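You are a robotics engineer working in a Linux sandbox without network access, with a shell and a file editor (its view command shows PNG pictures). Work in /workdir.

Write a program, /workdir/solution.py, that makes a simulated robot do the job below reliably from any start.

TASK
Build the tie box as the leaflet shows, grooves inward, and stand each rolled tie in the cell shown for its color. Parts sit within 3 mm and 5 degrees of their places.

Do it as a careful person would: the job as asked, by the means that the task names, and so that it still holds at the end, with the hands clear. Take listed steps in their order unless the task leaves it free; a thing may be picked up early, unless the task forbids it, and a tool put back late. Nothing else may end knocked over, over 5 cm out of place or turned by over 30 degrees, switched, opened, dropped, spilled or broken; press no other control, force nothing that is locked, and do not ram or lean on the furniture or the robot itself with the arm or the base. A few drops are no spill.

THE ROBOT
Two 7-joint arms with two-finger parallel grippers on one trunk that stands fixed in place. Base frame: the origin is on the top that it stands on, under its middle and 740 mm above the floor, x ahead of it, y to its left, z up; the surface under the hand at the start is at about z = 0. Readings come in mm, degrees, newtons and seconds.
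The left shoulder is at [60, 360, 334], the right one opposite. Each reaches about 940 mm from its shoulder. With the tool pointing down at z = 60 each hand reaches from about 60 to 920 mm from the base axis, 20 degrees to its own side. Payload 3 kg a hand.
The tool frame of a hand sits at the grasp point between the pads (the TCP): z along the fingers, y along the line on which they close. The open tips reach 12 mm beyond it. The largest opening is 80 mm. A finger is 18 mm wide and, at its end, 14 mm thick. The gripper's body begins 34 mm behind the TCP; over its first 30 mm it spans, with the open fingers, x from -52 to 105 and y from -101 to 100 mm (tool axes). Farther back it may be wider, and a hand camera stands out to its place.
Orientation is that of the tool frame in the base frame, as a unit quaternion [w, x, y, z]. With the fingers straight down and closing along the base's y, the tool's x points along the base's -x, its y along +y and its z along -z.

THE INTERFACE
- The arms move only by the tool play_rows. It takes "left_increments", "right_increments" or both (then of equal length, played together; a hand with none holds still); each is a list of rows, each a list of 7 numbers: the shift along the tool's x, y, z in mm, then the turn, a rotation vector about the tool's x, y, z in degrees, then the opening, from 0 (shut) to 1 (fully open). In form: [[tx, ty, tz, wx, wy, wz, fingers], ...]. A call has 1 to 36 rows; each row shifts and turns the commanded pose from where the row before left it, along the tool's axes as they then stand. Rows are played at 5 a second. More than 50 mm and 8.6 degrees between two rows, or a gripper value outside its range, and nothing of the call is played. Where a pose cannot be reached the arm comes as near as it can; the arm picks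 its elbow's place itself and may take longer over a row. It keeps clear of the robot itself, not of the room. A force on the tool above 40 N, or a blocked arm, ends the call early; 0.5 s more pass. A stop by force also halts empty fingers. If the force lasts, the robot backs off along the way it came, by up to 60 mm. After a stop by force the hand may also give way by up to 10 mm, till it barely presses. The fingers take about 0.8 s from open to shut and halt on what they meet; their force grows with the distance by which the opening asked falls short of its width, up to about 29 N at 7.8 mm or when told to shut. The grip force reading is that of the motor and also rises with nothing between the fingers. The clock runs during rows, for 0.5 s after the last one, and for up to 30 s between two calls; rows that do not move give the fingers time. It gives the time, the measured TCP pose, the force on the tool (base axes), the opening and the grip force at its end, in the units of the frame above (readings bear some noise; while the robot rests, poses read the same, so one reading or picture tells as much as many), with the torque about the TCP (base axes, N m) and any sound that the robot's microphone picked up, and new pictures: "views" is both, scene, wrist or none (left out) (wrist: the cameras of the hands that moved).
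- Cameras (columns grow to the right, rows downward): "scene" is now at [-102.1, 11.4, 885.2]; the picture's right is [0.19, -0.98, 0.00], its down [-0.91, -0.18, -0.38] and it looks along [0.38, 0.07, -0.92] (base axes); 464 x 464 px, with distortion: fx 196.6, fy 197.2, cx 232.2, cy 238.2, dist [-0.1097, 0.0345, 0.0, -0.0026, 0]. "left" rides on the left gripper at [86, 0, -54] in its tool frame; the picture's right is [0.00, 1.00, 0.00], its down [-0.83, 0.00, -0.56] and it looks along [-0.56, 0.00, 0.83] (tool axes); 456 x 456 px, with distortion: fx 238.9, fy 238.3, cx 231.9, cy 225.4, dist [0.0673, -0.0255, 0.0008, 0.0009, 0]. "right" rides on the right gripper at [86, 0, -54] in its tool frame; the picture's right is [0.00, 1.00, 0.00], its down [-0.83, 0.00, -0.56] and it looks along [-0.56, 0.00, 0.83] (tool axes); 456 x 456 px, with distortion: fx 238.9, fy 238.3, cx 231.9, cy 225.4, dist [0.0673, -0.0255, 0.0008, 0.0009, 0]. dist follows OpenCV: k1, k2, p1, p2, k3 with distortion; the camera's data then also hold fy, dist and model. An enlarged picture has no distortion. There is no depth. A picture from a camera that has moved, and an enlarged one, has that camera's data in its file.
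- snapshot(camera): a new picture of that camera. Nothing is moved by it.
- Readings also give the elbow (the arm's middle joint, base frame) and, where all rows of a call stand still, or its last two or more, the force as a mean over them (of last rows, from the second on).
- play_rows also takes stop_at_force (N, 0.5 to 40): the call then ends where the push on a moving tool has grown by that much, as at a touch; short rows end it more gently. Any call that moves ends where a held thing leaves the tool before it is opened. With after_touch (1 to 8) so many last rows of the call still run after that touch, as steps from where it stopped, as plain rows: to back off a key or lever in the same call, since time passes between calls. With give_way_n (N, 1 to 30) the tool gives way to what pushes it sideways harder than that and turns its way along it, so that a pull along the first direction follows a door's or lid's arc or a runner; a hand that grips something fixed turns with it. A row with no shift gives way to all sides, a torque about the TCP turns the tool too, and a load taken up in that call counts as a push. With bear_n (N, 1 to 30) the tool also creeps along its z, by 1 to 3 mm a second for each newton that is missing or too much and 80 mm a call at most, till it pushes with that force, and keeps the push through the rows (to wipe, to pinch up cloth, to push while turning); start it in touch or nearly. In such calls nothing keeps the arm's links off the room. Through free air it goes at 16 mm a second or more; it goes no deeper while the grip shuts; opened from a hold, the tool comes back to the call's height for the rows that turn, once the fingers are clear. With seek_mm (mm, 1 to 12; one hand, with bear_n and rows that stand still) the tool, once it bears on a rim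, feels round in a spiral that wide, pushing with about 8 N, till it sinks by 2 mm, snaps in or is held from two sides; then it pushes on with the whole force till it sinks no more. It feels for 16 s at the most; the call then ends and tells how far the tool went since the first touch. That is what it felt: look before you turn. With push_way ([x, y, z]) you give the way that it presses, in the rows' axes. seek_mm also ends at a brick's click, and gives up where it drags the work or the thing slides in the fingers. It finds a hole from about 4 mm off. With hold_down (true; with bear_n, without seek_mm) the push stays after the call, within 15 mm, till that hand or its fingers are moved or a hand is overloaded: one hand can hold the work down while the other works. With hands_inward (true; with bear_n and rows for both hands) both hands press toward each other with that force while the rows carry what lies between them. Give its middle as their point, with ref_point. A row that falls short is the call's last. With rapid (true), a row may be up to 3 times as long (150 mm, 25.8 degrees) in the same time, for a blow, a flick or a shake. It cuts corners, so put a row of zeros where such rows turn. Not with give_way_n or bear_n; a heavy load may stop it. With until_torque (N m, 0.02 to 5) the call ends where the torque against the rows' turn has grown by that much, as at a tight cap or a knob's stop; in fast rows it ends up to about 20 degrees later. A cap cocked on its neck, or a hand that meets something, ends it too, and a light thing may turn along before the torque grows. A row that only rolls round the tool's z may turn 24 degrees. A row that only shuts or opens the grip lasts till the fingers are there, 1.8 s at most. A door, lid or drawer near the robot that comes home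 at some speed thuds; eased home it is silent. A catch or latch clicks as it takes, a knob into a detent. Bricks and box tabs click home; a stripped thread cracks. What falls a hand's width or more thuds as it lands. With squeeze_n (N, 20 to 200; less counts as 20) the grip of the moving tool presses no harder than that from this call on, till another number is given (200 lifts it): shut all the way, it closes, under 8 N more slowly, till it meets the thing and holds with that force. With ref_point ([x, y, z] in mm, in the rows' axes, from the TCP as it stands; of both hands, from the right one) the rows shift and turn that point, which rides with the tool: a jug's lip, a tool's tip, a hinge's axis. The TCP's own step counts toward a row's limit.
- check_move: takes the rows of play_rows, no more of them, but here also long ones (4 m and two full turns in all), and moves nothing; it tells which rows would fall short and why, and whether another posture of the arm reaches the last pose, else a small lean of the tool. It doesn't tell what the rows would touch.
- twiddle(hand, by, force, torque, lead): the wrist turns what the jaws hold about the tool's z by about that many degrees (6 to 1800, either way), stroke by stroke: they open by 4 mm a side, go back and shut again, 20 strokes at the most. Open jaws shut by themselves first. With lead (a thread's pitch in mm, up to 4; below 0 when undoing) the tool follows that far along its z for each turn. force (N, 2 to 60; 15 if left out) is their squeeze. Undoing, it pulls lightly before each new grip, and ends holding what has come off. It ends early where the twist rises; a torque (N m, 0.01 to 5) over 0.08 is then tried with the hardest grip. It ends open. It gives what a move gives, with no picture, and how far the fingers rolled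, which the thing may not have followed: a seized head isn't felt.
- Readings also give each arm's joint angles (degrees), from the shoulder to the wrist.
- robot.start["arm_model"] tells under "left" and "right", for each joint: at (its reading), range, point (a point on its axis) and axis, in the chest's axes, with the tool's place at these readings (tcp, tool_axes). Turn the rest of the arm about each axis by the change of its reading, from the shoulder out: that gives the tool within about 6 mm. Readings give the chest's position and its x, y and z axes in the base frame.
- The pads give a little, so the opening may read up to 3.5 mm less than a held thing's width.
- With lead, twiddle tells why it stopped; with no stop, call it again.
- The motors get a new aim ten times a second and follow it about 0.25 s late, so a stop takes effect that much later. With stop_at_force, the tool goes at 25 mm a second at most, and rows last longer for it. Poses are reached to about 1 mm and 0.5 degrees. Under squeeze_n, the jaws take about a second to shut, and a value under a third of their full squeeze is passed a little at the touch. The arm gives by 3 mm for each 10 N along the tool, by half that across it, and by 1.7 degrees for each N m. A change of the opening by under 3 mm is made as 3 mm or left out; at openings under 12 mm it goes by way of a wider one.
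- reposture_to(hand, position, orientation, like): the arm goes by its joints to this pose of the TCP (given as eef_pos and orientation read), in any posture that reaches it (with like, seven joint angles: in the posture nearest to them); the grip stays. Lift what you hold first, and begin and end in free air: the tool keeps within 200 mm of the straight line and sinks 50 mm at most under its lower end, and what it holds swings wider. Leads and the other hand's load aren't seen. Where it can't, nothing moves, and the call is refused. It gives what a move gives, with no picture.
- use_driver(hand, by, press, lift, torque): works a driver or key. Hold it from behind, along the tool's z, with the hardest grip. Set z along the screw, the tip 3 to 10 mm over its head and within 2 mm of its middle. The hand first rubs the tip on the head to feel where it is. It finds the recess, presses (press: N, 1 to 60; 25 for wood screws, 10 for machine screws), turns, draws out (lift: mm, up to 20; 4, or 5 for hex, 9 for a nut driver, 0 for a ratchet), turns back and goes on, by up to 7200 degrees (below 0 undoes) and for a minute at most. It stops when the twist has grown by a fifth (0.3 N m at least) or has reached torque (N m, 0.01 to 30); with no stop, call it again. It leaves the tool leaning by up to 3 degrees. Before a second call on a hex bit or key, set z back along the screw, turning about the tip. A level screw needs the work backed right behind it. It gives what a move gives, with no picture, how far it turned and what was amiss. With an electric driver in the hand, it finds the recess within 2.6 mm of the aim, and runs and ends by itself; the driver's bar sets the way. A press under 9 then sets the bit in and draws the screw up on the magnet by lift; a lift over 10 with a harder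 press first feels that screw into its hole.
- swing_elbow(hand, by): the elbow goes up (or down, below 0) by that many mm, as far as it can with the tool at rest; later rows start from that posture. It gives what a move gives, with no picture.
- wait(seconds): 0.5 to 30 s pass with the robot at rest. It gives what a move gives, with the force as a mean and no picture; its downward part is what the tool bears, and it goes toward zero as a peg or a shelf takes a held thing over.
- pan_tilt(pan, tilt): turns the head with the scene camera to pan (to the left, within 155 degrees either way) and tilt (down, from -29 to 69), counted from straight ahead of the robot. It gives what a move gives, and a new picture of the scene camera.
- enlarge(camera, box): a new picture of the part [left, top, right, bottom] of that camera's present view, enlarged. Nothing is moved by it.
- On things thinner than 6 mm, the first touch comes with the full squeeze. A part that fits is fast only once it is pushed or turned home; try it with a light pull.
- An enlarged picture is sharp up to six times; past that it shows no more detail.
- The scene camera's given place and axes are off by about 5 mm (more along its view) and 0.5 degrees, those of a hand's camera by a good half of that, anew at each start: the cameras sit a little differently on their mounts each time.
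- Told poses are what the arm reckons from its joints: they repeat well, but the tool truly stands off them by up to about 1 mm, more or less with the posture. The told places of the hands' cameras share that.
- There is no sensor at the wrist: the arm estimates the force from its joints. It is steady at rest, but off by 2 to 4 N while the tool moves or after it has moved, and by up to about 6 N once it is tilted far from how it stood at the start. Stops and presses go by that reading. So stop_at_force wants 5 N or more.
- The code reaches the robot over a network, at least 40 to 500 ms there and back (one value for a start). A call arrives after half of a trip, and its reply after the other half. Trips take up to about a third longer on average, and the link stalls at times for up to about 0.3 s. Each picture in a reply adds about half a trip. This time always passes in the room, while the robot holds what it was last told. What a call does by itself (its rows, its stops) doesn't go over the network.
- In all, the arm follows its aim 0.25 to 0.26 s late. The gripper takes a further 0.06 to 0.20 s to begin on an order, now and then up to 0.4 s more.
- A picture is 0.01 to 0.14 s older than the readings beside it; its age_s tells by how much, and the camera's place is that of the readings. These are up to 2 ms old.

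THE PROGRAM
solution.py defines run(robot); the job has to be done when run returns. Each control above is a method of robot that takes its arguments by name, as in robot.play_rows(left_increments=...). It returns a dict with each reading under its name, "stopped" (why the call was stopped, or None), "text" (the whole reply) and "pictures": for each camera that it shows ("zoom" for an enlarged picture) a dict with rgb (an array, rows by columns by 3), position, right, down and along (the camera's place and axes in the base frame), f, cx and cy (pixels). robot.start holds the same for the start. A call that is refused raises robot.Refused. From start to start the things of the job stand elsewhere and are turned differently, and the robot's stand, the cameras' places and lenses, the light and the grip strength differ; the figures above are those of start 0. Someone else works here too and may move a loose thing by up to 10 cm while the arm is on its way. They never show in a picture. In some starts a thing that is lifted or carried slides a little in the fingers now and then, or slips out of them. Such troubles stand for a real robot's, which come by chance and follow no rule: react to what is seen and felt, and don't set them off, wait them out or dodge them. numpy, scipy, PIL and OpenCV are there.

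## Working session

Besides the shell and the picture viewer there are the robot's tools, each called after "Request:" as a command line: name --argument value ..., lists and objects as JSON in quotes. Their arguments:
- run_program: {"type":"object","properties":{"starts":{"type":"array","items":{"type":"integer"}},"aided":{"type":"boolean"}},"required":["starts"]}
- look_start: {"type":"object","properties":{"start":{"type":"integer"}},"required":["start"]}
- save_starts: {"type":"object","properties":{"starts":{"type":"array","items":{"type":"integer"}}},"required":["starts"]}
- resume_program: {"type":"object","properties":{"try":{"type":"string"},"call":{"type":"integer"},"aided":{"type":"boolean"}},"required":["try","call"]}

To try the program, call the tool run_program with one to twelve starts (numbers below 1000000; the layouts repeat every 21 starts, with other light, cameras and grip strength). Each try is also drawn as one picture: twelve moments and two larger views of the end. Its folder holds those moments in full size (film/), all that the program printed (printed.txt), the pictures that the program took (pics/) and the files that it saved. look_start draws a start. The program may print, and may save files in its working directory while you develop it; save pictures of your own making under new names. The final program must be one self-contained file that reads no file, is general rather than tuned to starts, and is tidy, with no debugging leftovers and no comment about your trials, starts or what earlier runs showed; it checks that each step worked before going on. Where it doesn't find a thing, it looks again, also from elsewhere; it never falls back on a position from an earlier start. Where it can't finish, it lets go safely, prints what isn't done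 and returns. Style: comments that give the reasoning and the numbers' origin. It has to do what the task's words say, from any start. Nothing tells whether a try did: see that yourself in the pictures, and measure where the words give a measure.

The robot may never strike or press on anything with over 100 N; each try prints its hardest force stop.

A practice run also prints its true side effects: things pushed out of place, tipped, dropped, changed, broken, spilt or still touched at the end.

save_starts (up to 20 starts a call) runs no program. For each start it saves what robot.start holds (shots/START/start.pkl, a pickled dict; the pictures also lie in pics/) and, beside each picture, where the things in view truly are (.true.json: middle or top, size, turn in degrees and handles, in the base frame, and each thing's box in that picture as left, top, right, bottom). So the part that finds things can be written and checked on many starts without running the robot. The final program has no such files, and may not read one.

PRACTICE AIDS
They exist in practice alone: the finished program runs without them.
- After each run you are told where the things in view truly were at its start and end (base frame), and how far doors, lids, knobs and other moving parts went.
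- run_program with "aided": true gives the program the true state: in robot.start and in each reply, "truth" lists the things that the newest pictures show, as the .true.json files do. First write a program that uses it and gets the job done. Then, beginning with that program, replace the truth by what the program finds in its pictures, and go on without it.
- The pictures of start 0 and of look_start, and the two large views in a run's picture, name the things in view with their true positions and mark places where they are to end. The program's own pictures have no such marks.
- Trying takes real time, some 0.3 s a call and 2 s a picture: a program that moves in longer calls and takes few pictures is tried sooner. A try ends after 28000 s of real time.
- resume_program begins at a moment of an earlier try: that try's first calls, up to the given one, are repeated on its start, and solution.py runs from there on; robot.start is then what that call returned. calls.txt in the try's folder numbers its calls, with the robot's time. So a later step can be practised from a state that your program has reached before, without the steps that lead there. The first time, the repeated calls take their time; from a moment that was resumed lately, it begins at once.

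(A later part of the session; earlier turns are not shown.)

```bash
cd /workdir && cat src/e*.py
```

```text
# ---------------------------------------------------------------------------------------------- finding things by colour

# Colours as measured against the table top, which takes out each camera's cast and exposure:
# log(red / green), log(blue / green), the tolerance of these two, and the range of log(brightness).
COLOURS = {
    'table': (0, 0, .09, -1, .7), 'red': (1.15, .2, .42, -2, .5), 'blue': (-.25, .75, .3, -2, .5),
    'yellow': (.33, -.95, .3, -1.2, .8), 'green': (-.6, -.3, .27, -2, .2), 'purple': (.52, .8, .27, -2, .5),
    'white': (.12, .1, .08, -.25, 1.2), 'felt': (.17, .02, .08, -.3, .6), 'post': (.38, -.36, .16, -1.3, .6),
    'dark wood': (.44, -.14, .17, -1.5, -.2), 'red wood': (.75, -.35, .24, -2.2, .1), 'pale wood': (.27, -.25, .13, -.9, .7),
    'teal': (-.7, .05, .3, -2, 0)}
CELL = 4    # of the grid on which things are searched; it covers the table
GRID = np.stack(np.meshgrid(np.arange(-140, 760, CELL), np.arange(-820, 900, CELL), indexing='ij'), -1).astype(float)


def tints(picture):
    """The picture in the terms of COLOURS."""
    log = np.log(cv2.GaussianBlur(picture.rgb, (0, 0), 1) + 3)
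    tint = np.dstack([log[..., 0] - log[..., 1], log[..., 2] - log[..., 1], log.mean(-1)])
    pale_green = norm(tint[..., :2] - (-.14, -.16)) < .13
    return tint - (np.median(tint[pale_green], 0) if pale_green.mean() > .02 else (-.12, -.17, np.median(tint[..., 2])))


def likeness(tint, colour):
    red, blue, tolerance, dark, bright = COLOURS[colour]
    lit = np.clip(np.minimum(tint[..., 2] - dark, bright - tint[..., 2]) / .15 + .5, 0, 1)
    return (np.clip(2.5 - 1.5 * norm(tint[..., :2] - (red, blue)) / tolerance, 0, 1) * lit).astype(np.float32)


def covered(picture, points, solids, grow):
    """Which points are hidden in the picture by the robot or by one of the solids."""
    rays = points - picture.eye
    hidden = np.zeros(len(points), bool)
    for solid in solids:
        hidden |= solid.hides(picture.eye, points, grow)
    for solid, margin in picture.screens:
        hidden |= solid.hides(picture.eye, points, margin)
    centres, lengths = picture.spheres[:, :3] - picture.eye, norm(rays)[:, None]
    along = np.clip(rays / lengths @ centres.T, 0, lengths)
    misses = norm(centres) ** 2 - 2 * along * (rays / lengths @ centres.T) + along ** 2
    return hidden | (misses < picture.spheres[:, 3] ** 2).any(1)


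class Evidence:
    """Where on the table some pictures show which colour, leaving out the robot and the things already explained."""

    def __init__(self, pictures):
        self.pictures, self.tints = pictures, [tints(picture) for picture in pictures]
        pixels = lattice(*[np.arange(1.5, len(pictures[0].rgb) + 8, 4)] * 2, [0])[:, 1::-1]
        self.grounds = [picture.on_level(pixels, 0) for picture in pictures]
        self.hidden = [covered(picture, ground, [], 0) for picture, ground in zip(pictures, self.grounds)]

    def explain(self, solids):
        for picture, ground, hidden in zip(self.pictures, self.grounds, self.hidden):
            for solid in solids:
                hidden |= solid.hides(picture.eye, ground, 4)

    def level(self, colour, z):
        """How much each cell of the grid, at height z, looks like the colour, and whether it is seen at all."""
        total = np.zeros(GRID.shape, np.float32)
        for picture, tint, hidden in zip(self.pictures, self.tints, self.hidden):
            side = round(len(hidden) ** .5)
            seen = cv2.resize(1 - hidden.reshape(side, side).astype(np.float32), None, fx=4, fy=4)[:len(tint), :len(tint)]
            corner = np.r_[GRID[0, 0], z] - picture.eye
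            rays = picture.pose[:3, :3].T @ np.c_[(0, CELL, 0), (CELL, 0, 0), corner]
            lens = np.array([[picture.f, 0, picture.centre[0]], [0, picture.f, picture.centre[1]], [0, 0, 1]])
            warped = cv2.warpPerspective(np.dstack([likeness(tint, colour) * seen, seen]), lens @ rays, GRID.shape[1::-1],
                                         flags=cv2.INTER_LINEAR | cv2.WARP_INVERSE_MAP)
            total += warped * ((GRID - GRID[0, 0]) @ picture.pose[:2, 2] + corner @ picture.pose[:3, 2] > 0)[..., None]
        return total[..., 0] / np.maximum(total[..., 1], 1), np.minimum(total[..., 1], 1)

    def patch(self, colour, allowed):
        """The place with most of that colour on it, and what share of a square of 20 mm that is."""
        share = np.where(allowed, cv2.blur(self.level(colour, 12)[0], (5, 5)), 0)
        return share.max(), GRID[np.unravel_index(share.argmax(), share.shape)]

    def best(self, shape, allowed=True, rest=np.eye(4), turns=None):
        """The score (1 at best) and the pose of the best match.  What is not seen counts a little for it."""
        layers = {}
        for colour, weight, points in shape.marks:
            for x, y, z in apply(rest, points):
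                layers.setdefault((colour, round(z / 2) * 2), []).append((x, y, weight / len(points)))
        maps = {key: self.level(*key) for key in layers}
        maps = {key: like + .3 * (1 - seen) for key, (like, seen) in maps.items()}
        half = int(max(norm(np.array(points)[:, :2]).max() for points in layers.values()) / CELL) + 1
        found = []
        for turn in turns or shape.turns:
            score = 0
            for key, points in layers.items():
                kernel = np.zeros((2 * half + 1,) * 2, np.float32)
                cells = np.round(np.array(points)[:, :2] @ rot(2, turn)[:2, :2].T / CELL).astype(int) + half
                np.add.at(kernel, tuple(cells.T), np.array(points)[:, 2])
                score = score + cv2.filter2D(maps[key], -1, kernel, borderType=cv2.BORDER_REPLICATE)
            score = np.where(allowed, cv2.GaussianBlur(score, (3, 3), 0), -1)
            at = np.unravel_index(score.argmax(), score.shape)
            found.append((float(score[at]), upright(*GRID[at], 0, turn) @ rest))
        return max(found, key=lambda match: match[0])


# ---------------------------------------------------------------------------------------------- measuring things by edges

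def gradients(picture):
    """The colour gradients along the picture's columns and rows, and the least one that stands for an edge."""
    if picture.gradients is None:
        smooth = cv2.GaussianBlur(picture.rgb, (0, 0), .9)
        du, dv = (cv2.Sobel(smooth, -1, *order, scale=1 / 8) for order in ((1, 0), (0, 1)))
        grain = np.percentile(np.hypot(norm(du), norm(dv)), 30)
        picture.gradients = du, dv, 1.5 * grain + .008 * smooth.mean(-1)
    return picture.gradients


def visible_edges(picture, shape, pose, solids, spacing):
    """Points about `spacing` pixels apart on those edges that the picture should show, and their directions."""
    edges, eye = shape.edges, apply(inv(pose), picture.eye)
    ends = picture.pixels(apply(pose, edges))
    counts = np.clip(norm(ends[:, 1] - ends[:, 0]) / spacing, 0, 200).round().astype(int)
    index = np.repeat(np.arange(len(edges)), counts)
    share = np.concatenate([(np.arange(count) + .5) / max(count, 1) for count in counts])
    ways = edges[index, 1] - edges[index, 0]
    points = edges[index, 0] + share[:, None] * ways
    placed = apply(pose, points)
    keep = picture.inside(picture.pixels(placed), 4) & ((placed - picture.eye) @ picture.pose[:3, 2] > 15)
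    for solid in shape.blocks:
        keep &= ~solid.hides(eye, points, -.3)
    keep[keep] = ~covered(picture, placed[keep], solids, .7)
    return points[keep], ways[keep] / norm(ways[keep])[:, None]


def normals_of(picture, pose, points, ways):
    pixels = picture.pixels(apply(pose, points))
    along = picture.pixels(apply(pose, points + ways)) - pixels
    return pixels, along[:, ::-1] * (-1, 1) / (norm(along)[:, None] + 1e-9)


def search(picture, shape, pose, ranges, solids):
    """Tries a grid of shifts and turns within `ranges`, then finer ones, for the pose whose edges lie best on
    the picture's.  Returns the length of edge that agrees, in pixels, and that pose."""
    du, dv, floor = gradients(picture)
    uu, vv, uv = (du * du).sum(-1), (dv * dv).sum(-1), (du * dv).sum(-1)
    # Edges as vectors of twice their angle, so that they can be blurred; strong ones count no more than clear ones.
    field = np.dstack([uu - vv, 2 * uv]) / (uu + vv + (2.5 * floor) ** 2)[..., None]
    pixel = norm(apply(pose, (0, 0, shape.height / 2)) - picture.eye) / picture.f
    levers = np.r_[1, 1, 1, np.radians([max(shape.size, shape.height) * .7] * 2 + [shape.size * .7])]
    spans = np.array(ranges) * levers
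    while True:
        step = max(spans.max() / (5 if (spans > 0).sum() < 4 else 3), .8 * pixel)
        points, ways = visible_edges(picture, shape, pose, solids, max(5, step / pixel))
        if len(points) < 6:
            return 0, pose
        moves = np.array(list(itertools.product(*[np.linspace(-s, s, 2 * int(np.ceil(s / step)) + 1) for s in spans]))) / levers
        turns = pose[:3, :3] @ Rotation.from_rotvec(moves[:, 3:], degrees=True).as_matrix()
        pixels = picture.pixels(points @ np.swapaxes(turns, 1, 2) + apply(pose, moves[:, None, :3]))
        x, y = normals_of(picture, pose, points, ways)[1].T
        blurred = cv2.GaussianBlur(field, (0, 0), max(.6 * step / pixel, .6))
        scores = (picture.sample(blurred, pixels) * np.c_[x * x - y * y, 2 * x * y]).sum((1, 2))
        pose = pose @ motion(moves[scores.argmax()])
        if step <= 1.5 * pixel:
            return 5 * scores.max(), pose
        spans = np.minimum(spans, 1.5 * step)


def match_edges(picture, shape, pose, solids, reach):
    """For points on the model's edges, the nearest edge in the picture within `reach` pixels across them.

    Returns the points that have one, the normals, the edges' places along these, and the directions of all edges tried.
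    """
    points, ways = visible_edges(picture, shape, pose, solids, 4)
    if not len(points):
        return points, np.zeros((0, 2)), np.zeros(0), ways
    pixels, normals = normals_of(picture, pose, points, ways)
    du, dv, floor = gradients(picture)
    steps = np.arange(-reach - .5, reach + .6, .5)
    probes = pixels[:, None, None] + normals[:, None, None] * steps[:, None, None] + (normals[:, ::-1] * (-1, 1))[:, None, None] * [[-1.5], [0], [1.5]]
    across = norm((picture.sample(du, probes) * normals[:, 0, None, None, None] + picture.sample(dv, probes) * normals[:, 1, None, None, None]).mean(2))
    across /= picture.sample(floor, pixels)[:, None]
    before, here, after = across[:, :-2], across[:, 1:-1], across[:, 2:]
    merit = np.where((here > before) & (here >= after) & (here > 1.3), np.sqrt(here) * np.exp(-(steps[1:-1] / reach) ** 2), 0)
    rows, best = np.arange(len(points)), merit.argmax(1)
    before, here, after = before[rows, best], here[rows, best], after[rows, best]
    offsets = steps[1:-1][best] + .25 * (before - after) / np.minimum(before - 2 * here + after, -1e-6)
    found = merit.max(1) > 0
    return points[found], normals[found], ((pixels * normals).sum(1) + offsets)[found], np.vstack([ways[found], ways[~found]])


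def misfit(picture, pose, matches):
    points, normals, places, _ = matches
    return (picture.pixels(apply(pose, points)) * normals).sum(1) - places


def fit(pictures, shape, pose, spread, solids, prior=None):
    """Refines a nearly right pose.  `spread` tells how far it may be off `prior` along and about its own axes.

    Returns the pose, the share of its visible edges that lie on edges of the pictures, and their length in pixels.
    A wrong pose may well fit all edges of one direction, so the share is held to that of the worse direction.
    """
    prior, spread = pose if prior is None else prior, np.maximum(spread, 1e-3)
    for reach in 4, 3, 2:
        matches = [match_edges(picture, shape, pose, solids, reach) for picture in pictures]
        for _ in range(3):
            errors = np.array([np.concatenate([misfit(picture, pose @ motion(v), m) for picture, m in zip(pictures, matches)])
                               for v in np.vstack([np.zeros(6), .01 * np.eye(6)])])
            J, weights = (errors[1:] - errors[0]) / .01, 1 / (1 + (errors[0] / (.25 * reach)) ** 2)
            pose = pose @ motion(np.linalg.solve(J * weights @ J.T + np.diag(spread ** -2.),
                                                 difference(pose, prior) / spread ** 2 - J * weights @ errors[0]))
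    agreeing = np.abs(errors[0]) < 1.2
    tried, good = np.vstack([m[3] for m in matches]), np.vstack([m[3][:len(m[0])] for m in matches])[agreeing]
    few = 4 + len(tried) / 12    # so few points of a direction prove nothing
    by_direction = ((good ** 2).sum(0) + few) / ((tried ** 2).sum(0) + few)
    return pose, min(len(good) / max(len(tried), 1), by_direction[:2].min() + .1), 4 * len(good)


def find_roll(picture, pose, reach, solids):
    """Finds the middle of a tie's top, round which the lines of its spiral run, within `reach` mm of the pose.

    Returns the pose and how well the edges there run round it: 0.55 to 0.8 on a tie, under 0.25 elsewhere.
    """
    step, radius = .5, 22
    span = np.arange(-reach - radius, reach + radius + .1, step)
    points = apply(pose, lattice(span, span, [75]))
    pixels = picture.pixels(points)
    top = np.log(picture.sample(picture.rgb.max(-1), pixels) + 3).reshape(len(span), -1)
    slope = np.stack(np.gradient(cv2.GaussianBlur(top, (0, 0), 1.2)), -1) @ (1, 1j)
    seen = (picture.inside(pixels) & ~covered(picture, points, solids, 1)).reshape(top.shape)
    around = lattice(*[np.arange(-radius, radius + .1, step)] * 2, [0]) @ (1, 1j, 0)
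    band = (np.abs(around) > 6) & (np.abs(around) < radius)
    kernel = (band * np.exp(-2j * np.angle(around))).reshape(round(len(around) ** .5), -1) / band.sum()
    scores = fftconvolve(seen * slope ** 2 / (np.abs(slope) ** 2 + .02 ** 2), kernel, 'valid').real
    best = np.array(np.unravel_index(scores.argmax(), scores.shape))
    return pose @ frame((*(best * step - reach), 0)), scores.max()


def calibrate(camera, pictures, base, solids, camera_spread, base_spread):
    """Finds how the camera truly sits, from pictures of the base, and corrects the base's pose with it."""
    matches = []
    for picture in pictures:
        pose = search(picture, BASE, base.pose, (16, 16, 0, 0, 0, 3), solids)[1]
        pose = search(picture, BASE, pose, (8, 8, 10, 0, 0, 1), solids)[1]
        pose, share, length = fit([picture], BASE, pose, (9, 9, 6, 1, 1, 3), solids)
        if share < .75 or length < 100:
            raise Trouble(f'the {camera.name} camera does not see the base clearly')
        matches.append(match_edges(picture, BASE, pose, solids, 2))
    # Besides, each view may be off a little by itself, as the arm's told poses are.
    spread = np.r_[camera_spread, base_spread, np.tile([.3] * 3 + [.06] * 3, len(pictures))]

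    def errors(scaled):
        v = (scaled * spread).reshape(-1, 6)
        for picture, own in zip(pictures, v[2:]):
            picture.pose = picture.told @ motion(v[0] + own)
        pixels = np.concatenate([misfit(picture, base.pose @ motion(v[1]), m) for picture, m in zip(pictures, matches)])
        return np.r_[np.arcsinh(3 * pixels) / 3, scaled]

    result = least_squares(errors, np.zeros(len(spread)))
    v = (result.x * spread).reshape(-1, 6)
    if np.abs(v[2:, :3]).max() > 1.5:
        raise Trouble(f'the views of the {camera.name} camera do not agree')
    camera.correction, base.pose = motion(v[0]), base.pose @ motion(v[1])
    for picture in pictures:
        picture.pose = picture.told @ camera.correction
    return result, v


# ---------------------------------------------------------------------------------------------- parts that have fallen

def votes(picture, colour, things):
    """For every second pixel: how far the view is free, and how well (up to 1) or badly (down to -1) a part of
    that colour would explain the pixel, compared with what is known to be there."""
    tint = tints(picture)[::2, ::2]
    ground = picture.on_level(lattice(*[2 * np.arange(len(tint))] * 2, [0])[:, 1::-1], 0)
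    tint, free = tint.reshape(-1, 3), np.ones(len(ground))
    known, like = likeness(tint, 'table'), likeness(tint, colour)
    for thing in things:
        entry = np.min([solid.entry(picture.eye, ground, 1) for solid in thing.solids], 0)
        front = entry < free
        free[front] = entry[front]
        known[front] = np.max([likeness(tint[front], mark[0]) for mark in thing.shape.marks], 0)
    hidden = covered(picture, ground, [], 0)
    layers = np.c_[free * norm(ground - picture.eye), ~hidden * (like - np.maximum(known, 1 - like))]
    return layers.astype(np.float32).reshape(round(len(ground) ** .5), -1, 2)


def find_anyhow(pictures, shape, things, spot, reach):
    """Finds a part by its colour in pictures from different sides, however it lies within `reach` mm of the spot.

    Many random poses each climb to where the part's outline covers most of its colour; the worst drop out on the way.
    Returns the best score (about 1 if all is seen well) and the last few poses.
    """
    random, hull = np.random.default_rng(0), shape.hull[0]
    skin = apply(hull.pose, random.uniform(-1, 1, (20000, 3)) * (hull.half + 1))
    skin = skin[np.abs(hull.distance(skin)) < 1][:700]
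    normals = np.stack([hull.distance(skin + d) - hull.distance(skin - d) for d in .05 * np.eye(3)], -1) * 10
    skin -= normals * hull.distance(skin)[:, None] + hull.pose[:3, 3]
    sharp = [votes(picture, shape.marks[0][0], things) for picture in pictures]

    def blurred(mm):
        sigmas = [max(mm * picture.f / norm(picture.eye - (*spot, 20)) / 2, .5) for picture in pictures]
        return [np.dstack([layers[..., 0], cv2.GaussianBlur(layers[..., 1], (0, 0), sigma)]) for layers, sigma in zip(sharp, sigmas)]

    def score(maps, points, normals=None):
        total = 0
        for picture, layers in zip(pictures, maps):
            rays, pixels = picture.eye - points, picture.pixels(points)
            free, vote = np.moveaxis(picture.sample(layers, pixels / 2), -1, 0)
            facing = 1 if normals is None else np.maximum((normals * rays).sum(-1), 0) / norm(rays)
            total = total + facing * vote * (picture.inside(pixels) & (norm(rays) < free + 5))
        return 4 * total.mean(-1) / len(pictures)    # a convex body shows a quarter of its skin

    middles = random.uniform((*(spot - reach), 3), (*(spot + reach), 110), (40000, 3))
    middles = middles[np.argsort(-score(blurred(3), middles[:, None]))[random.integers(600, size=800) ** 2 // 600]]
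    turns = Rotation.random(800, random_state=0).as_matrix()
    turns[::2] = rot(2, random.uniform(0, 360, 400)) @ rot(0, random.choice((0, 90), 400))    # standing or lying flat
    levers = np.sqrt((hull.half ** 2).sum() - hull.half ** 2)
    for step, keep in (14, 400), (10, 200), (7, 100), (5, 50), (3, 24), (2, 12), (1, 6):
        maps, count = blurred(step / 2), int(100 + 600 / step)
        for _ in range(5):
            moves = random.normal(0, step, (len(middles), 6, 6)) * (random.random((len(middles), 6, 6)) < .5)
            moves[:, 0] = 0
            middles = middles[:, None] + moves[..., :3]
            turns = turns[:, None] @ Rotation.from_rotvec(moves[..., 3:].reshape(-1, 3) / levers).as_matrix().reshape(-1, 6, 3, 3)
            axes = np.swapaxes(turns, -1, -2)
            scores = score(maps, skin[:count] @ axes + middles[..., None, :], normals[:count] @ axes)
            best = np.arange(len(scores)), scores.argmax(1)
            middles, turns, scores = middles[best], turns[best], scores[best]
        order = np.argsort(-scores)[:keep]
        middles, turns = middles[order], turns[order]
    return scores.max(), [frame(middle, R) @ inv(shape.middle) for middle, R in zip(middles, turns)]


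def top_shows(picture, pose, solids):
    """1 if the picture shows a post's brass dot or its socket where the pose has them, -1 if the other way round, else 0."""
    for sign, z in (1, POST.height), (-1, 0):
        points = apply(pose, np.vstack([core(2, [z]), ring([(-8, -8), (-8, 0), (0, -8), (-8, 8), (8, -8)], [z])]))
        ray, pixels = picture.eye - points[0], picture.pixels(points)
        if sign * pose[:3, 2] @ ray > .25 * norm(ray) and picture.inside(pixels).all() and not covered(picture, points, solids, 0).any():
            blue = picture.sample(tints(picture), pixels)[:, 1]
            return sign if blue[:9].mean() - blue[9:].mean() < -.22 else -sign    # the dot has 0.4 to 0.8 less than the wood
    return 0


def at_rest(shape, pose, tolerance):
    """The pose in which the part lies or stands flat on the table, if that is within the tolerance, else the given one."""
    if shape.round:
        pose = pose @ upright(0, 0, 0, np.degrees(np.arctan2(pose[2, 1], pose[2, 0])))
    up = pose[2, :3]
    face = np.sign(up) * (np.abs(up) == np.abs(up).max())
    R = pose[:3, :3] @ Rotation.align_vectors([up], [face])[0].as_matrix()
    rest = upright(*(pose @ shape.middle)[:2, 3]) @ shape.resting(R)
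    points = shape.edges.reshape(-1, 3)
    return rest if norm(apply(rest, points) - apply(pose, points)).max() < tolerance else pose


def measure_anyhow(pictures, shape, poses, solids):
    """Picks the best of some rough poses by the part's edges, and tells which way round it is.  None if none fits."""
    if shape.round:    # a tie's two ends are alike
        pose = poses[0] if poses[0][2, 2] > 0 else shape.turned_over(poses[0], rot(0, 180))
        return at_rest(shape, pose, 12)

    def best(poses):
        return max((fit(pictures, shape, pose, (4, 4, 4, 6, 6, 6), solids) for pose in poses), key=lambda result: result[1] * result[2])

    flips = rot(2, np.arange(0, 360, 90)) if shape is POST else [np.eye(3), *(rot(axis, 180) for axis in range(3))]
    pose = best([shape.turned_over(pose, R) for pose in poses for R in flips])[0]
    pose, share, length = best([shape.turned_over(pose, R) for R in flips])
    log('  anyhow %.2f %d' % (share, length), [top_shows(picture, pose, solids) for picture in pictures] if shape is POST else '')  #D
    if shape is POST and sum(top_shows(picture, pose, solids) for picture in pictures) < 0:
        pose = shape.turned_over(pose, POST_END_FOR_END)
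    elif shape.thickness == 9 and pose[2, 2] < 0:    # a wall's two edges are alike
        pose = shape.turned_over(pose, rot(1, 180))
    return at_rest(shape, pose, 2.5) if share > .55 and length > 200 else None
```

```bash
cd /workdir && cat src/f*.py
```

```text
# ---------------------------------------------------------------------------------------------- planning

def turned(T, angles):
    return [T @ upright(0, 0, 0, angle) for angle in angles]


def same_poses(shape, pose):
    """The poses in which the part looks and serves the same as in this one."""
    if shape.round:
        return turned(pose, range(0, 360, 15))
    return turned(pose, (0, 180) if shape.half[1] < 3 else (0,))    # dividers have no inner side


def most_like(shape, pose, other):
    """The one of them that is turned most like the other pose."""
    return min(same_poses(shape, pose), key=lambda same: norm(difference(other, same)[3:]))


def grips(shape):
    """Ways to hold a part, best first: (cost, pose of the tool in the part's frame).

    The hand may lean about the line on which it closes, so the pads still lie flat; that lets it reach beside
    the mast and close to its own shoulder.  At a positive lean the camera's side is the higher one.
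    """
    found = []
    for lean in 0, 10, 20, 30, 40, 50, -10, -18:
        cost = abs(lean) * (.8 if lean > 0 else 1.5) + max(lean - 30, 0)
        height = shape.height - 9 + 6 * np.sin(np.radians(abs(lean)))
        if shape.round:
            places = [(0, 0, 0)]
        elif shape is POST:
            places = [(0, 0, yaw) for yaw in range(0, 360, 90)]
        else:
            # A board's end is measured best straight below the camera, and has to be in its view.
            below = (rot(1, lean) @ CAMERA)[0]
            ends = np.arange(86, 30, -14)
            places = [(.4 * abs(end - below) + .5 * max(abs(shape.half[0] - end) - 20, 0), side * (end - shape.half[0]), 90 - 90 * side)
                      for end in np.r_[ends, ends[0] + 14] for side in (1, -1)
                      if (end * np.cos(np.radians(lean)) < CAMERA[0] + 1 if lean >= 0 else end < 80)]
        found += [(cost + more, frame((x, 0, height), rot(2, yaw) @ FINGERS_DOWN @ rot(1, lean))) for more, x, yaw in places]
    return sorted(found, key=lambda grip: grip[0])


def turning_grips(shape):
    """Ways to hold a part that has fallen over, best first.

    A board is taken by its edges, off the middle, which leaves room for the other hand to take it over.
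    A post or tie is taken from the side and turned about the line on which the jaws close.  The gripper clears the
    table at leans from -45 to 70 degrees, so one grip serves for a quarter turn; the last ones are for a part on its head.
    """
    if shape.long:
        found = [(abs(lean) + abs(x) / 5, frame((x, face * (13.7 + abs(lean) / 12 - shape.half[1]), shape.half[2]),
                                                rot(0, 90 * face) @ rot(2, yaw) @ rot(1, lean)))
                 for lean in (0, -12, 15, 30) for x in (35, -35, 50, -50) for face in (1, -1) for yaw in (0, 180)]
    else:
        top = shape.height - 13
        found = [(cost, frame((0, 0, height), rot(2, yaw) @ FINGERS_DOWN @ rot(1, lean)) @ frame((0, 0, -5 if shape is POST else -1)))
                 for cost, lean, height in ((0, 68, top), (10, 62, top), (10, -40, top), (20, -45, top), (30, 74, top),
                                            (150, 90, shape.half[2]), (150, -90, shape.half[2]), (170, 138, 13), (170, -112, 13))
                 for yaw in range(0, 360, 360 if shape.round else 90)]
    return sorted(found, key=lambda grip: grip[0])


def span(shape, grip):
    """The part's width between the pads."""
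    return 2 * np.abs(grip[:3, 1]).round() @ shape.half


def opening(shape, grip):
    """How far the jaws open to take a part; the boards stand too close in the rack for more."""
    return span(shape, grip) + (7 if span(shape, grip) < 10 else 14)


def load_spheres(shape, pose):
    """Spheres that hold a part at that pose."""
    radius = max(13, shape.half[1] * 1.25)
    xs = np.linspace(-1, 1, int(shape.half[0] / 10) + 1) * (shape.half[0] - 8) if shape.long else [0]
    centres = apply(pose, lattice(xs, [0], np.linspace(radius - 4, shape.height + 4 - radius, 3)))
    return np.c_[centres, np.full(len(centres), radius)]


class Move:
    """A plan to carry a part: the hand, its grip, the poses from and to, and the ways down to both."""

    def __init__(self, cost=np.inf, hand=None, grip=None, source=None, target=None, pick=None, place=None):
        self.cost, self.hand, self.grip, self.source, self.target = cost, hand, grip, source, target
        self.pick, self.place = pick, place


class Table:
    """What stands where, and how the arms can get at it."""

    def __init__(self, hands):
        self.hands = hands
        self.things = []
        self.room = []         # the walls
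        self.kept_free = []    # where nothing may be put down

    def other(self, hand):
        return self.hands[1 - self.hands.index(hand)]

    def solids(self, *but):
        return [solid for thing in self.things if thing not in but for solid in thing.solids]

    def hiders(self, *but):
        """The same with what the hands hold."""
        return self.solids(*but) + [solid.moved(hand.pose @ hand.in_hand) for hand in self.hands
                                    if hand.held and hand.held not in but for solid in hand.held.shape.hull]

    def space(self, hand, width, but=(), load=None, other=None):
        """The space for one arm while the other stands at rest, or as the spheres `other` tell."""
        idle = self.other(hand)
        top = block((-300, 1000), (-1000, 1000), (-50, 0))
        return Space(hand.arm, self.hiders(hand.held, *but) + [top], MAST + idle.arm.preserve() + self.room,
                     idle.spheres(idle.rest) if other is None else other, width, load)

    def plan(self, thing, targets, but=(), ways_to_hold=None):
        """The best move of the thing to each of the targets, as if the things `but` were not there."""
        shape, moves = thing.shape, [Move() for _ in targets]
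        lift = shape.height + 14 if shape.long else 55    # a board has to clear the tops of the others

        def best_way(space, pose, grip, lift):
            return min(((*space.way_down(same @ grip, lift), same) for same in same_poses(shape, pose)), key=lambda way: way[0])

        for hand in self.hands:
            for cost, grip in ways_to_hold or grips(shape):
                if cost + 5 >= max(move.cost for move in moves):
                    break
                taking, leaving = (self.space(hand, width, [thing, *but]) for width in (opening(shape, grip), span(shape, grip) + LET_GO))
                pick = best_way(taking, thing.pose, grip, lift)
                for i, target in enumerate(targets):
                    if cost + pick[0] + 5 < moves[i].cost:
                        place = best_way(leaving, target, grip, 92 if shape.round else 72 if shape.long else 55)
                        if cost + pick[0] + place[0] < moves[i].cost:
                            moves[i] = Move(cost + pick[0] + place[0], hand, grip, pick[3], place[3], pick[1:3], place[1:3])
        return moves

    def approach(self, grasps, width, but, lift=55):
        """The easiest of the tool poses `grasps`, given as (cost, pose): the hand (or None), the pose and the way down."""
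        best = np.inf, None, None, (None, None)
        for hand in self.hands:
            space = self.space(hand, width, but)
            for cost, grasp in grasps:
                if cost + 5 < best[0]:
                    more, *way = space.way_down(grasp, lift)
                    best = min(best, (cost + more, hand, grasp, way), key=lambda option: option[0])
        return best[1:]

    def free_spots(self, shape, count):
        """Places on the table with room round them, within easy reach of both arms if that can be."""
        points = lattice(range(200, 600, 20), range(-560, 561, 20), [15])
        room = np.min([solid.distance(points) for solid in self.solids() + self.room + self.kept_free], 0) - shape.size
        shoulders = np.array([norm(points[:, :2] - hand.arm.shoulder[:2]) for hand in self.hands])
        merit = np.minimum(room, 70) - .1 * np.abs(shoulders - 470).min(0) - .03 * shoulders.max(0)
        merit[(room < 15) | (norm(points[:, :2]) < 230) | (shoulders.min(0) < 270)] = -np.inf
        spots = []
        while len(spots) < count and np.isfinite(merit.max()):
            spots.append(points[merit.argmax(), :2])
            merit[norm(points[:, :2] - spots[-1]) < 70] = -np.inf
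        return spots


LET_GO = 6               # how much wider than a part the jaws open to leave it
HANDOVER_OPENING = 26    # leaves 8 mm to each side of a board that the other hand holds

# The leaflet's steps 2 to 6: the places in the base's frame, all with the grooves inward.
STEPS = [
    ('corner post', [upright(x * PEG[0], y * PEG[1], FLOOR, yaw) for x, y, yaw in ((-1, -1, 0), (1, -1, 90), (1, 1, 180), (-1, 1, 270))]),
    ('long wall', [upright(0, -PEG[1], FLOOR, 0), upright(0, PEG[1], FLOOR, 180)]),
    ('short wall', [upright(PEG[0], 0, FLOOR, 90), upright(-PEG[0], 0, FLOOR, 270)]),
    ('long divider', [upright(0, 0, FLOOR)]),
    ('cross divider', [upright(x * PITCH / 2, 0, FLOOR, 90) for x in (-1, 1)])]
# Steps 7 and 8: the back row of cells, then the front row.
CELLS = [upright(x * PITCH, y * PITCH / 2, FLOOR) for y in (1, -1) for x in (-1, 0, 1)]
```

```bash
cd /workdir && cat src/g*.py
```

```text
# ---------------------------------------------------------------------------------------------- looking about

# Where the scene camera cannot see: before the shoulders, round the mast and beside the arms' feet.
BLIND_SPOTS = [(190, -440), (100, 0), (200, 420), (0, -100), (0, 100), (60, -240), (60, 240), (200, -600), (480, -300), (400, 60)]


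class Lookout(Table):
    """Moves the arms about and keeps the poses of all things up to date."""

    def __init__(self, robot):
        super().__init__([Hand(robot, name) for name in ('left', 'right')])
        self.robot, self.scene = robot, Camera(robot, 'scene')
        self.base = self.rack = self.leaflet = None
        self.on_table = True
        self.doubts = []    # spots where something may stand that was not seen well
        self.leads = []     # (how likely, spot) where a part may lie that has fallen

    def named(self, name):
        return [thing for thing in self.things if thing.name == name]

    def mask(self, picture, hand=None, tool=None):
        """Notes in the picture what parts of the robot may be in view."""
        picture.screens = [(solid, 6) for solid in MAST + self.hands[0].arm.foot() + self.hands[1].arm.foot()]
        picture.spheres = np.vstack([h.spheres(h.q)[:14 if h is hand else None] for h in self.hands]) + (0, 0, 0, 8)
        if hand:
            picture.screens += [(solid.moved(tool), 1.5) for solid in hand_blocks(hand.width)]
        return picture

    def shoot(self, hand=None, points=None):
        """A picture of the points by the hand's camera, or by the scene camera."""
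        picture = (hand or self.scene).shoot(points)
        return self.mask(picture, hand, hand and hand.pose)

    def share_seen(self, picture, points, *but):
        ahead = (points - picture.eye) @ picture.pose[:3, 2] > 15
        return np.mean(ahead & picture.inside(picture.pixels(points)) & ~covered(picture, points, self.hiders(*but), 0))

    def go(self, hand, q):
        """Brings the arm to the posture q."""
        if hand.posture is not q:
            idle, load = self.other(hand), hand.held and load_spheres(hand.held.shape, hand.in_hand)
            for posture in self.space(hand, hand.width, (), load, idle.spheres(idle.q)).route(hand.q, q):
                hand.reposture(posture)
            hand.posture = q
            hand.settle()

    def travel(self, hand, q):
        """The same after the other arm has got out of the way."""
        self.go(self.other(hand), self.other(hand).rest)
        self.go(hand, q)

    def viewpoints(self, hands, points, distance, but=()):
        """Where the hands' cameras see the points from, as (cost, hand, posture, tool pose), best first."""
        # The fingers leave the view free from -9 to 51 degrees off the tool's z.
        centre, found = CAMERA + distance * rot(1, -21)[:, 2], []
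        for hand in hands:
            space, view = self.space(hand, hand.width), copy.copy(hand.camera.view)
            for yaw, lean, roll in itertools.product(range(0, 360, 30), (21, 0, 45), (0, -25, 25)):
                R = rot(2, yaw) @ FINGERS_DOWN @ rot(1, lean) @ rot(0, roll)
                T = frame(points.mean(0) - R @ centre, R)
                if (lean == 21 or not roll) and space.hand_gap(T) > 35 and space.tool_spheres(T, False)[0][:, 2].min() > 125:
                    view.pose = T @ hand.mount
                    cost = (150 * (1 - self.share_seen(self.mask(view, hand, T), points, *but)) + .8 * np.hypot(lean - 21, roll)
                            + 25 * (self.other(hand).posture is not self.other(hand).rest))
                    found += [(cost + more, hand, q, T) for more, q in space.best_postures(T, 1, hand.q)]
        if not found:
            raise Trouble('no camera gets a view')
        return sorted(found, key=lambda option: option[0])

    def go_and_see(self, points, distance, but=(), rank=0):
        """Brings the hand that sees the points best to its viewpoint, or to a later choice, and returns that hand."""
        options = self.viewpoints(self.hands, points, distance, but)
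        _, hand, q, _ = options[3 * rank % len(options)]
        self.travel(hand, q)
        return hand

    def views(self, options, count, points):
        """Pictures of the points from good ones of these viewpoints, as unlike each other as can be."""
        def unlike(A, B):
            return .8 * min(norm(difference(A, B)[3:]), 60) + .5 * min(norm(apply(A, CAMERA) - apply(B, CAMERA)), 150)

        pictures, taken = [], []
        for _ in range(count):
            _, hand, q, T = min(options, key=lambda o: o[0] + .2 * np.abs(o[2] - o[1].q).max() - min([200] + [unlike(t, o[3]) for t in taken]))
            self.travel(hand, q)
            taken.append(T)
            pictures.append(self.shoot(hand, points))
        return pictures

    def locate(self, picture, thing, reach, turns=(0,), turn=4):
        """Measures a loose part that stands within `reach` mm of its pose, and within `turn` degrees of one of `turns`.

        False if the picture does not show it there.
        """
        solids = self.hiders(thing)
        if thing.shape.round:
            pose, score = find_roll(picture, thing.pose, reach, solids)
            found = score > .4 and norm(pose[:3, 3] - thing.pose[:3, 3]) < reach
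        else:
            origin = level(thing.pose @ thing.shape.middle, thing.pose[2, 3])
            shape = together([thing], origin)
            tries = sorted((search(picture, shape, pose, (reach, reach, 0, 0, 0, turn), solids) for pose in turned(origin, turns)),
                           key=lambda result: -result[0])
            # The height is known, but left as free as the camera's own is unsure.
            pose, score, length = max((fit([picture], shape, pose, (5, 5, .5, 0, 0, turn), solids) for _, pose in tries[:4]),
                                      key=lambda result: result[1] * result[2])
            pose, found = level(pose, origin[2, 3]) @ inv(origin) @ thing.pose, score > .6 and length > 100
        log('  locate', thing.name, '%.2f' % score, found, pose[:2, 3], difference(thing.pose, pose)[[0, 1, 5]])  #D
        if found:
            thing.pose = pose
        return found

    def confirm(self, hand, thing):
        """Measures a part from just above it, and checks which way round it is.  If it is not there, it is searched for."""
        if thing.shape.round and thing.fallen:    # its spiral does not show
            return True
        picture = self.shoot(hand, thing.corners(25))
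        turns = (0,) if thing.fallen or thing.shape is not POST else range(0, 360, 90)
        if not self.locate(picture, thing, 5, turns, 1 if thing in self.racked() else 4):
            self.forget(thing)
            return False
        if thing.shape is POST and top_shows(picture, thing.pose, self.hiders(thing)) < 0:
            log('FLIPPED')  #D
            thing.pose = POST.turned_over(thing.pose, POST_END_FOR_END)
        return True

    def look_closely(self, hand, thing, reach):
        """Measures a standing part in an enlargement, however it is turned."""
        picture = self.shoot(hand, thing.corners(reach + 6))
        return self.locate(picture, thing, reach, range(0, 360, 30), 15)

    def spare(self):
        """The parts that are not in the box yet."""
        return [thing for thing in self.things if thing.name in KIT and thing.seat is None]

    def loose(self):
        """The ties and posts among them that stand upright."""
        return [thing for thing in self.spare() if thing.name in LOOSE and not thing.fallen]

    def missing(self):
        held = [hand.held.name for hand in self.hands if hand.held]
        return [name for name, (_, count) in KIT.items() if len(self.named(name)) + held.count(name) < count]

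    def forget(self, thing):
        """Gives up what was known of a part's pose, so that it is searched for."""
        self.things.remove(thing)
        self.leads.append((1, thing.spot))

    def take_stock(self, hand, pictures):
        """Checks the ties and posts that these pictures show, forgets those that are gone and finds missing ones."""
        evidence = Evidence(pictures)
        for thing in self.loose():
            top = apply(thing.pose, core(thing.shape.half[0], [thing.shape.height + .5]))
            picture = max(pictures, key=lambda picture: self.share_seen(picture, top, thing))
            blur = norm(top[0] - picture.eye) / picture.f    # mm per pixel
            if self.share_seen(picture, top, thing) < 1 or blur > (1 if hand else 2.5):
                continue
            if hand:
                there = self.locate(picture, thing, 6)
            else:
                there = evidence.best(thing.shape, norm(GRID - thing.spot) < 7, frame((0, 0, thing.pose[2, 3])))[0] > .6
            if not there and not self.look_closely(hand, thing, 16):
                self.things.remove(thing)
                self.doubts.append(thing.spot)
        evidence.explain(self.hiders())
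        for name in self.missing():
            shape, allowed = KIT[name][0], self.on_table
            for _ in range(7 * (name in LOOSE)):
                room = np.min([solid.distance(np.dstack([GRID, np.full(GRID.shape[:2], 10)])) for solid in self.solids()], 0)
                score, pose = evidence.best(shape, allowed & (room > shape.half[0] - 6))
                if score < .56 or name not in self.missing():
                    break
                thing = Thing(name, shape, pose)
                if self.look_closely(hand, thing, 16 if shape.round else 10):
                    self.things.append(thing)
                    evidence.explain(thing.solids)
                else:
                    self.doubts.append(thing.spot)
                    allowed = allowed & (norm(GRID - thing.spot) > 30)
        for name in self.missing():
            self.leads.append(evidence.patch(KIT[name][0].marks[0][0], self.on_table))

    def look_for_fallen(self, spot):
        """Finds missing parts round the spot, however they lie: roughly from two sides, then closely from three."""
        around = ring(circle(110, 8) + spot, [20])
        wide = self.views(self.viewpoints(self.hands, around, 330), 2, None)
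        for name in self.missing():
            shape = KIT[name][0]
            score, poses = find_anyhow(wide, shape, self.things, spot, 170)
            thing = Thing(name, shape, poses[0])
            log('FALLEN?', name, spot, '%.2f' % score, thing.spot, 'tilt %.0f' % tilt_of(thing.pose))  #D
            if score > .15:
                close = self.views(self.viewpoints(self.hands, thing.corners(), 200 + shape.size / 2), 3, thing.corners(35))
                score, poses = find_anyhow(close + wide, shape, self.things, thing.spot, 50)
                thing.pose = measure_anyhow(close, shape, poses, self.hiders())
                log('FALLEN', name, '%.2f' % score, thing.pose is not None and ((thing.pose @ shape.middle)[:3, 3], thing.pose[2, :3], yaw_of(thing.pose)))  #D
                if thing.pose is not None and score > (.45 if shape.round else 0):
                    self.things.append(thing)

    def follow_leads(self):
        while self.missing() and max([lead[0] for lead in self.leads], default=0) > .4:
            _, spot = max(self.leads, key=lambda lead: lead[0])
            self.leads = [lead for lead in self.leads if norm(lead[1] - spot) > 60]
            self.look_for_fallen(spot)

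    def park(self):
        """Brings both arms to where they hide the least from the scene camera."""
        self.travel(self.hands[0], self.hands[1].rest)

    def overview(self):
        """Three enlargements of the scene camera that together show the table."""
        self.park()
        return [self.shoot(None, lattice((-60, 600), (y - 270, y + 270), (0, 75))) for y in (-380, 70, 500)]

    def search_table(self):
        """Looks for missing parts: where one was lost, from above, then with the hands' cameras, from two sides if need be."""
        self.follow_leads()
        for rank in range(2):
            if self.missing():
                self.take_stock(None, self.overview())
            for spot in self.doubts[-4:] + BLIND_SPOTS:
                if self.missing():
                    hand = self.go_and_see(ring(circle(35, 8) + spot, [30]), 270, rank=rank)
                    self.take_stock(hand, [self.shoot(hand)])
            self.follow_leads()
        self.doubts, self.leads = [], []
        if self.missing():
            raise Trouble('cannot find: ' + ', '.join(self.missing()))

    def search_moved(self, things, pose):
        """Finds things again that have been moved as one, by up to 130 mm; returns where `pose` has gone with them."""
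        turns = list(np.arange(-40, 41, 4) + yaw_of(pose))
        return Evidence(self.overview()).best(together(things, pose), norm(GRID - pose[:2, 3]) < 130, turns=turns)[1]

    def withdraw(self):
        """Brings the hands up and back, away from whatever may stand on the table."""
        for hand in self.hands:
            x, y, z = hand.pose[:3, 3]
            hand.move(raised(hand.pose, 40), frame((min(x, x / 2 + 280), y, max(z, 390)), hand.pose[:3, :3]), step=45)

    def survey(self):
        """Finds the table's edges, the leaflet, the base and the rack, and calibrates the cameras."""
        self.park()
        self.things = []
        evidence = Evidence([self.shoot()])
        green = cv2.blur(evidence.level('table', 0)[0], (9, 9)) > .8
        xs, ys = GRID[green.sum(1) > 25, 0, 0], GRID[0, green.sum(0) > 25, 1]
        self.on_table = ((GRID > (xs[0], ys[0])) & (GRID < (xs[-1], ys[-1]))).all(-1)
        # The table stands against the back wall and 200 mm from the wall on the right.
        self.room = [block((xs[-1], 2000), (-2000, 2000), (-100, 1500)), block((-900, 2000), (-2000, ys[0] - 170), (-100, 1500))]
        score, pose = evidence.best(CAN, self.on_table)
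        if score > .55:
            self.things.append(Thing('spray can', CAN, pose))

        tiles = self.overview()
        evidence = Evidence(tiles)
        for name, shape in ('leaflet', LEAFLET), ('base', BASE), ('rack', RACK):
            score, pose = evidence.best(shape, self.on_table)
            self.things.append(Thing(name, shape, pose))
            evidence.explain([solid.moved(pose) for solid in shape.blocks])
        self.leaflet, self.base, self.rack = self.things[-3:]
        self.things += [Thing(name, BOARDS[name], self.rack.pose @ T) for name, T in RACKED]

        for hand in self.hands:
            options = self.viewpoints([hand], apply(self.base.pose, ring(rectangle(104, 68), [FLOOR])), 250, [self.base])
            pictures = self.views(options, 4, self.base.corners(25))
            calibrate(hand.camera, pictures, self.base, self.solids(self.base), [3] * 3 + [.4] * 3, (15, 15, .3, .03, .03, 3))
        # Brass reflects less blue than the wood does on the far side.
        blues = [np.mean([picture.sample(tints(picture), picture.pixels(apply(pose, PLATE)))[:, 1] for picture in pictures])
                 for pose in turned(self.base.pose, (0, 180))]
        self.base.pose = turned(self.base.pose, (0, 180))[np.argmin(blues)]
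        calibrate(self.scene, tiles[1:2], self.base, self.solids(self.base), [6] * 3 + [.6] * 3, [.01] * 6)

        if not self.look_at_rack():
            raise Trouble('cannot find the rack')

    def racked(self):
        return [thing for thing in self.things if thing.name in BOARDS and thing.seat is None
                and self.rack.solids[0].distance(thing.pose[:3, 3]) < 0]

    def put_rack(self, pose):
        shift = pose @ inv(self.rack.pose)
        for thing in self.racked() + [self.rack]:
            thing.pose = shift @ thing.pose

    def find_rack(self, picture, reach, turn):
        """Measures the rack by the boards in it; tells whether that worked."""
        boards = self.racked()
        shape, solids = together(boards, self.rack.pose), self.hiders(*boards)
        pose = search(picture, shape, self.rack.pose, (reach, reach, 0, 0, 0, turn), solids)[1]
        pose, share, _ = fit([picture], shape, pose, (5, 5, 0, 0, 0, 2), solids)
        log('rack', share, difference(self.rack.pose, pose))  #D
        if share > .6:
            self.put_rack(pose)
        return share > .6

    def look_at_rack(self):
        hand = self.go_and_see(self.rack.corners(), 330, self.racked() + [self.rack])
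        return self.find_rack(self.shoot(hand, self.rack.corners(30)), 26, 6)

    def search_rack(self):
        """Finds the rack after it has been moved, or else concludes that the boards have left it."""
        before = self.rack.pose
        self.put_rack(self.search_moved(self.racked(), before))
        if not self.look_at_rack():
            self.put_rack(before)
            for thing in self.racked():
                self.forget(thing)

    def read_leaflet(self):
        """The colours that the leaflet's view from above shows in the cells."""
        spots = np.array([PLAN_SCALE * ring(circle(16, 12) + cell[:2, 3], [0]) for cell in CELLS])
        known = np.array([COLOURS[colour][:2] for colour in TIES])
        known -= known.mean(0)
        for attempt in range(4):
            plan = self.leaflet.pose @ PLAN
            hand = self.go_and_see(apply(plan, spots.mean(1)), 260, [self.leaflet], attempt - 1) if attempt else self.park()
            picture = self.shoot(hand, apply(plan, lattice((-130, 130), (-70, 70), [0])))
            solids = self.hiders(self.leaflet)
            pose = search(picture, LEAFLET, self.leaflet.pose, (20, 20, 0, 0, 0, 4), solids)[1]
            pose, share, _ = fit([picture], LEAFLET, pose, (8, 8, 6, 1, 1, 3), solids)
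            seen = np.median(picture.sample(tints(picture), picture.pixels(apply(pose @ PLAN, spots)))[..., :2], 1)
            seen -= seen.mean(0)    # print is paler than silk, so only the pattern of the colours is compared
            order = linear_sum_assignment(-seen @ known.T)[1]
            log('leaflet', share, (seen * known[order]).sum() / norm(seen.ravel()) / norm(known.ravel()), order, difference(self.leaflet.pose, pose))  #D
            if share > .6 and (seen * known[order]).sum() > .9 * norm(seen.ravel()) * norm(known.ravel()):
                return [list(TIES)[i] for i in order]
        raise Trouble('cannot read the leaflet')
```

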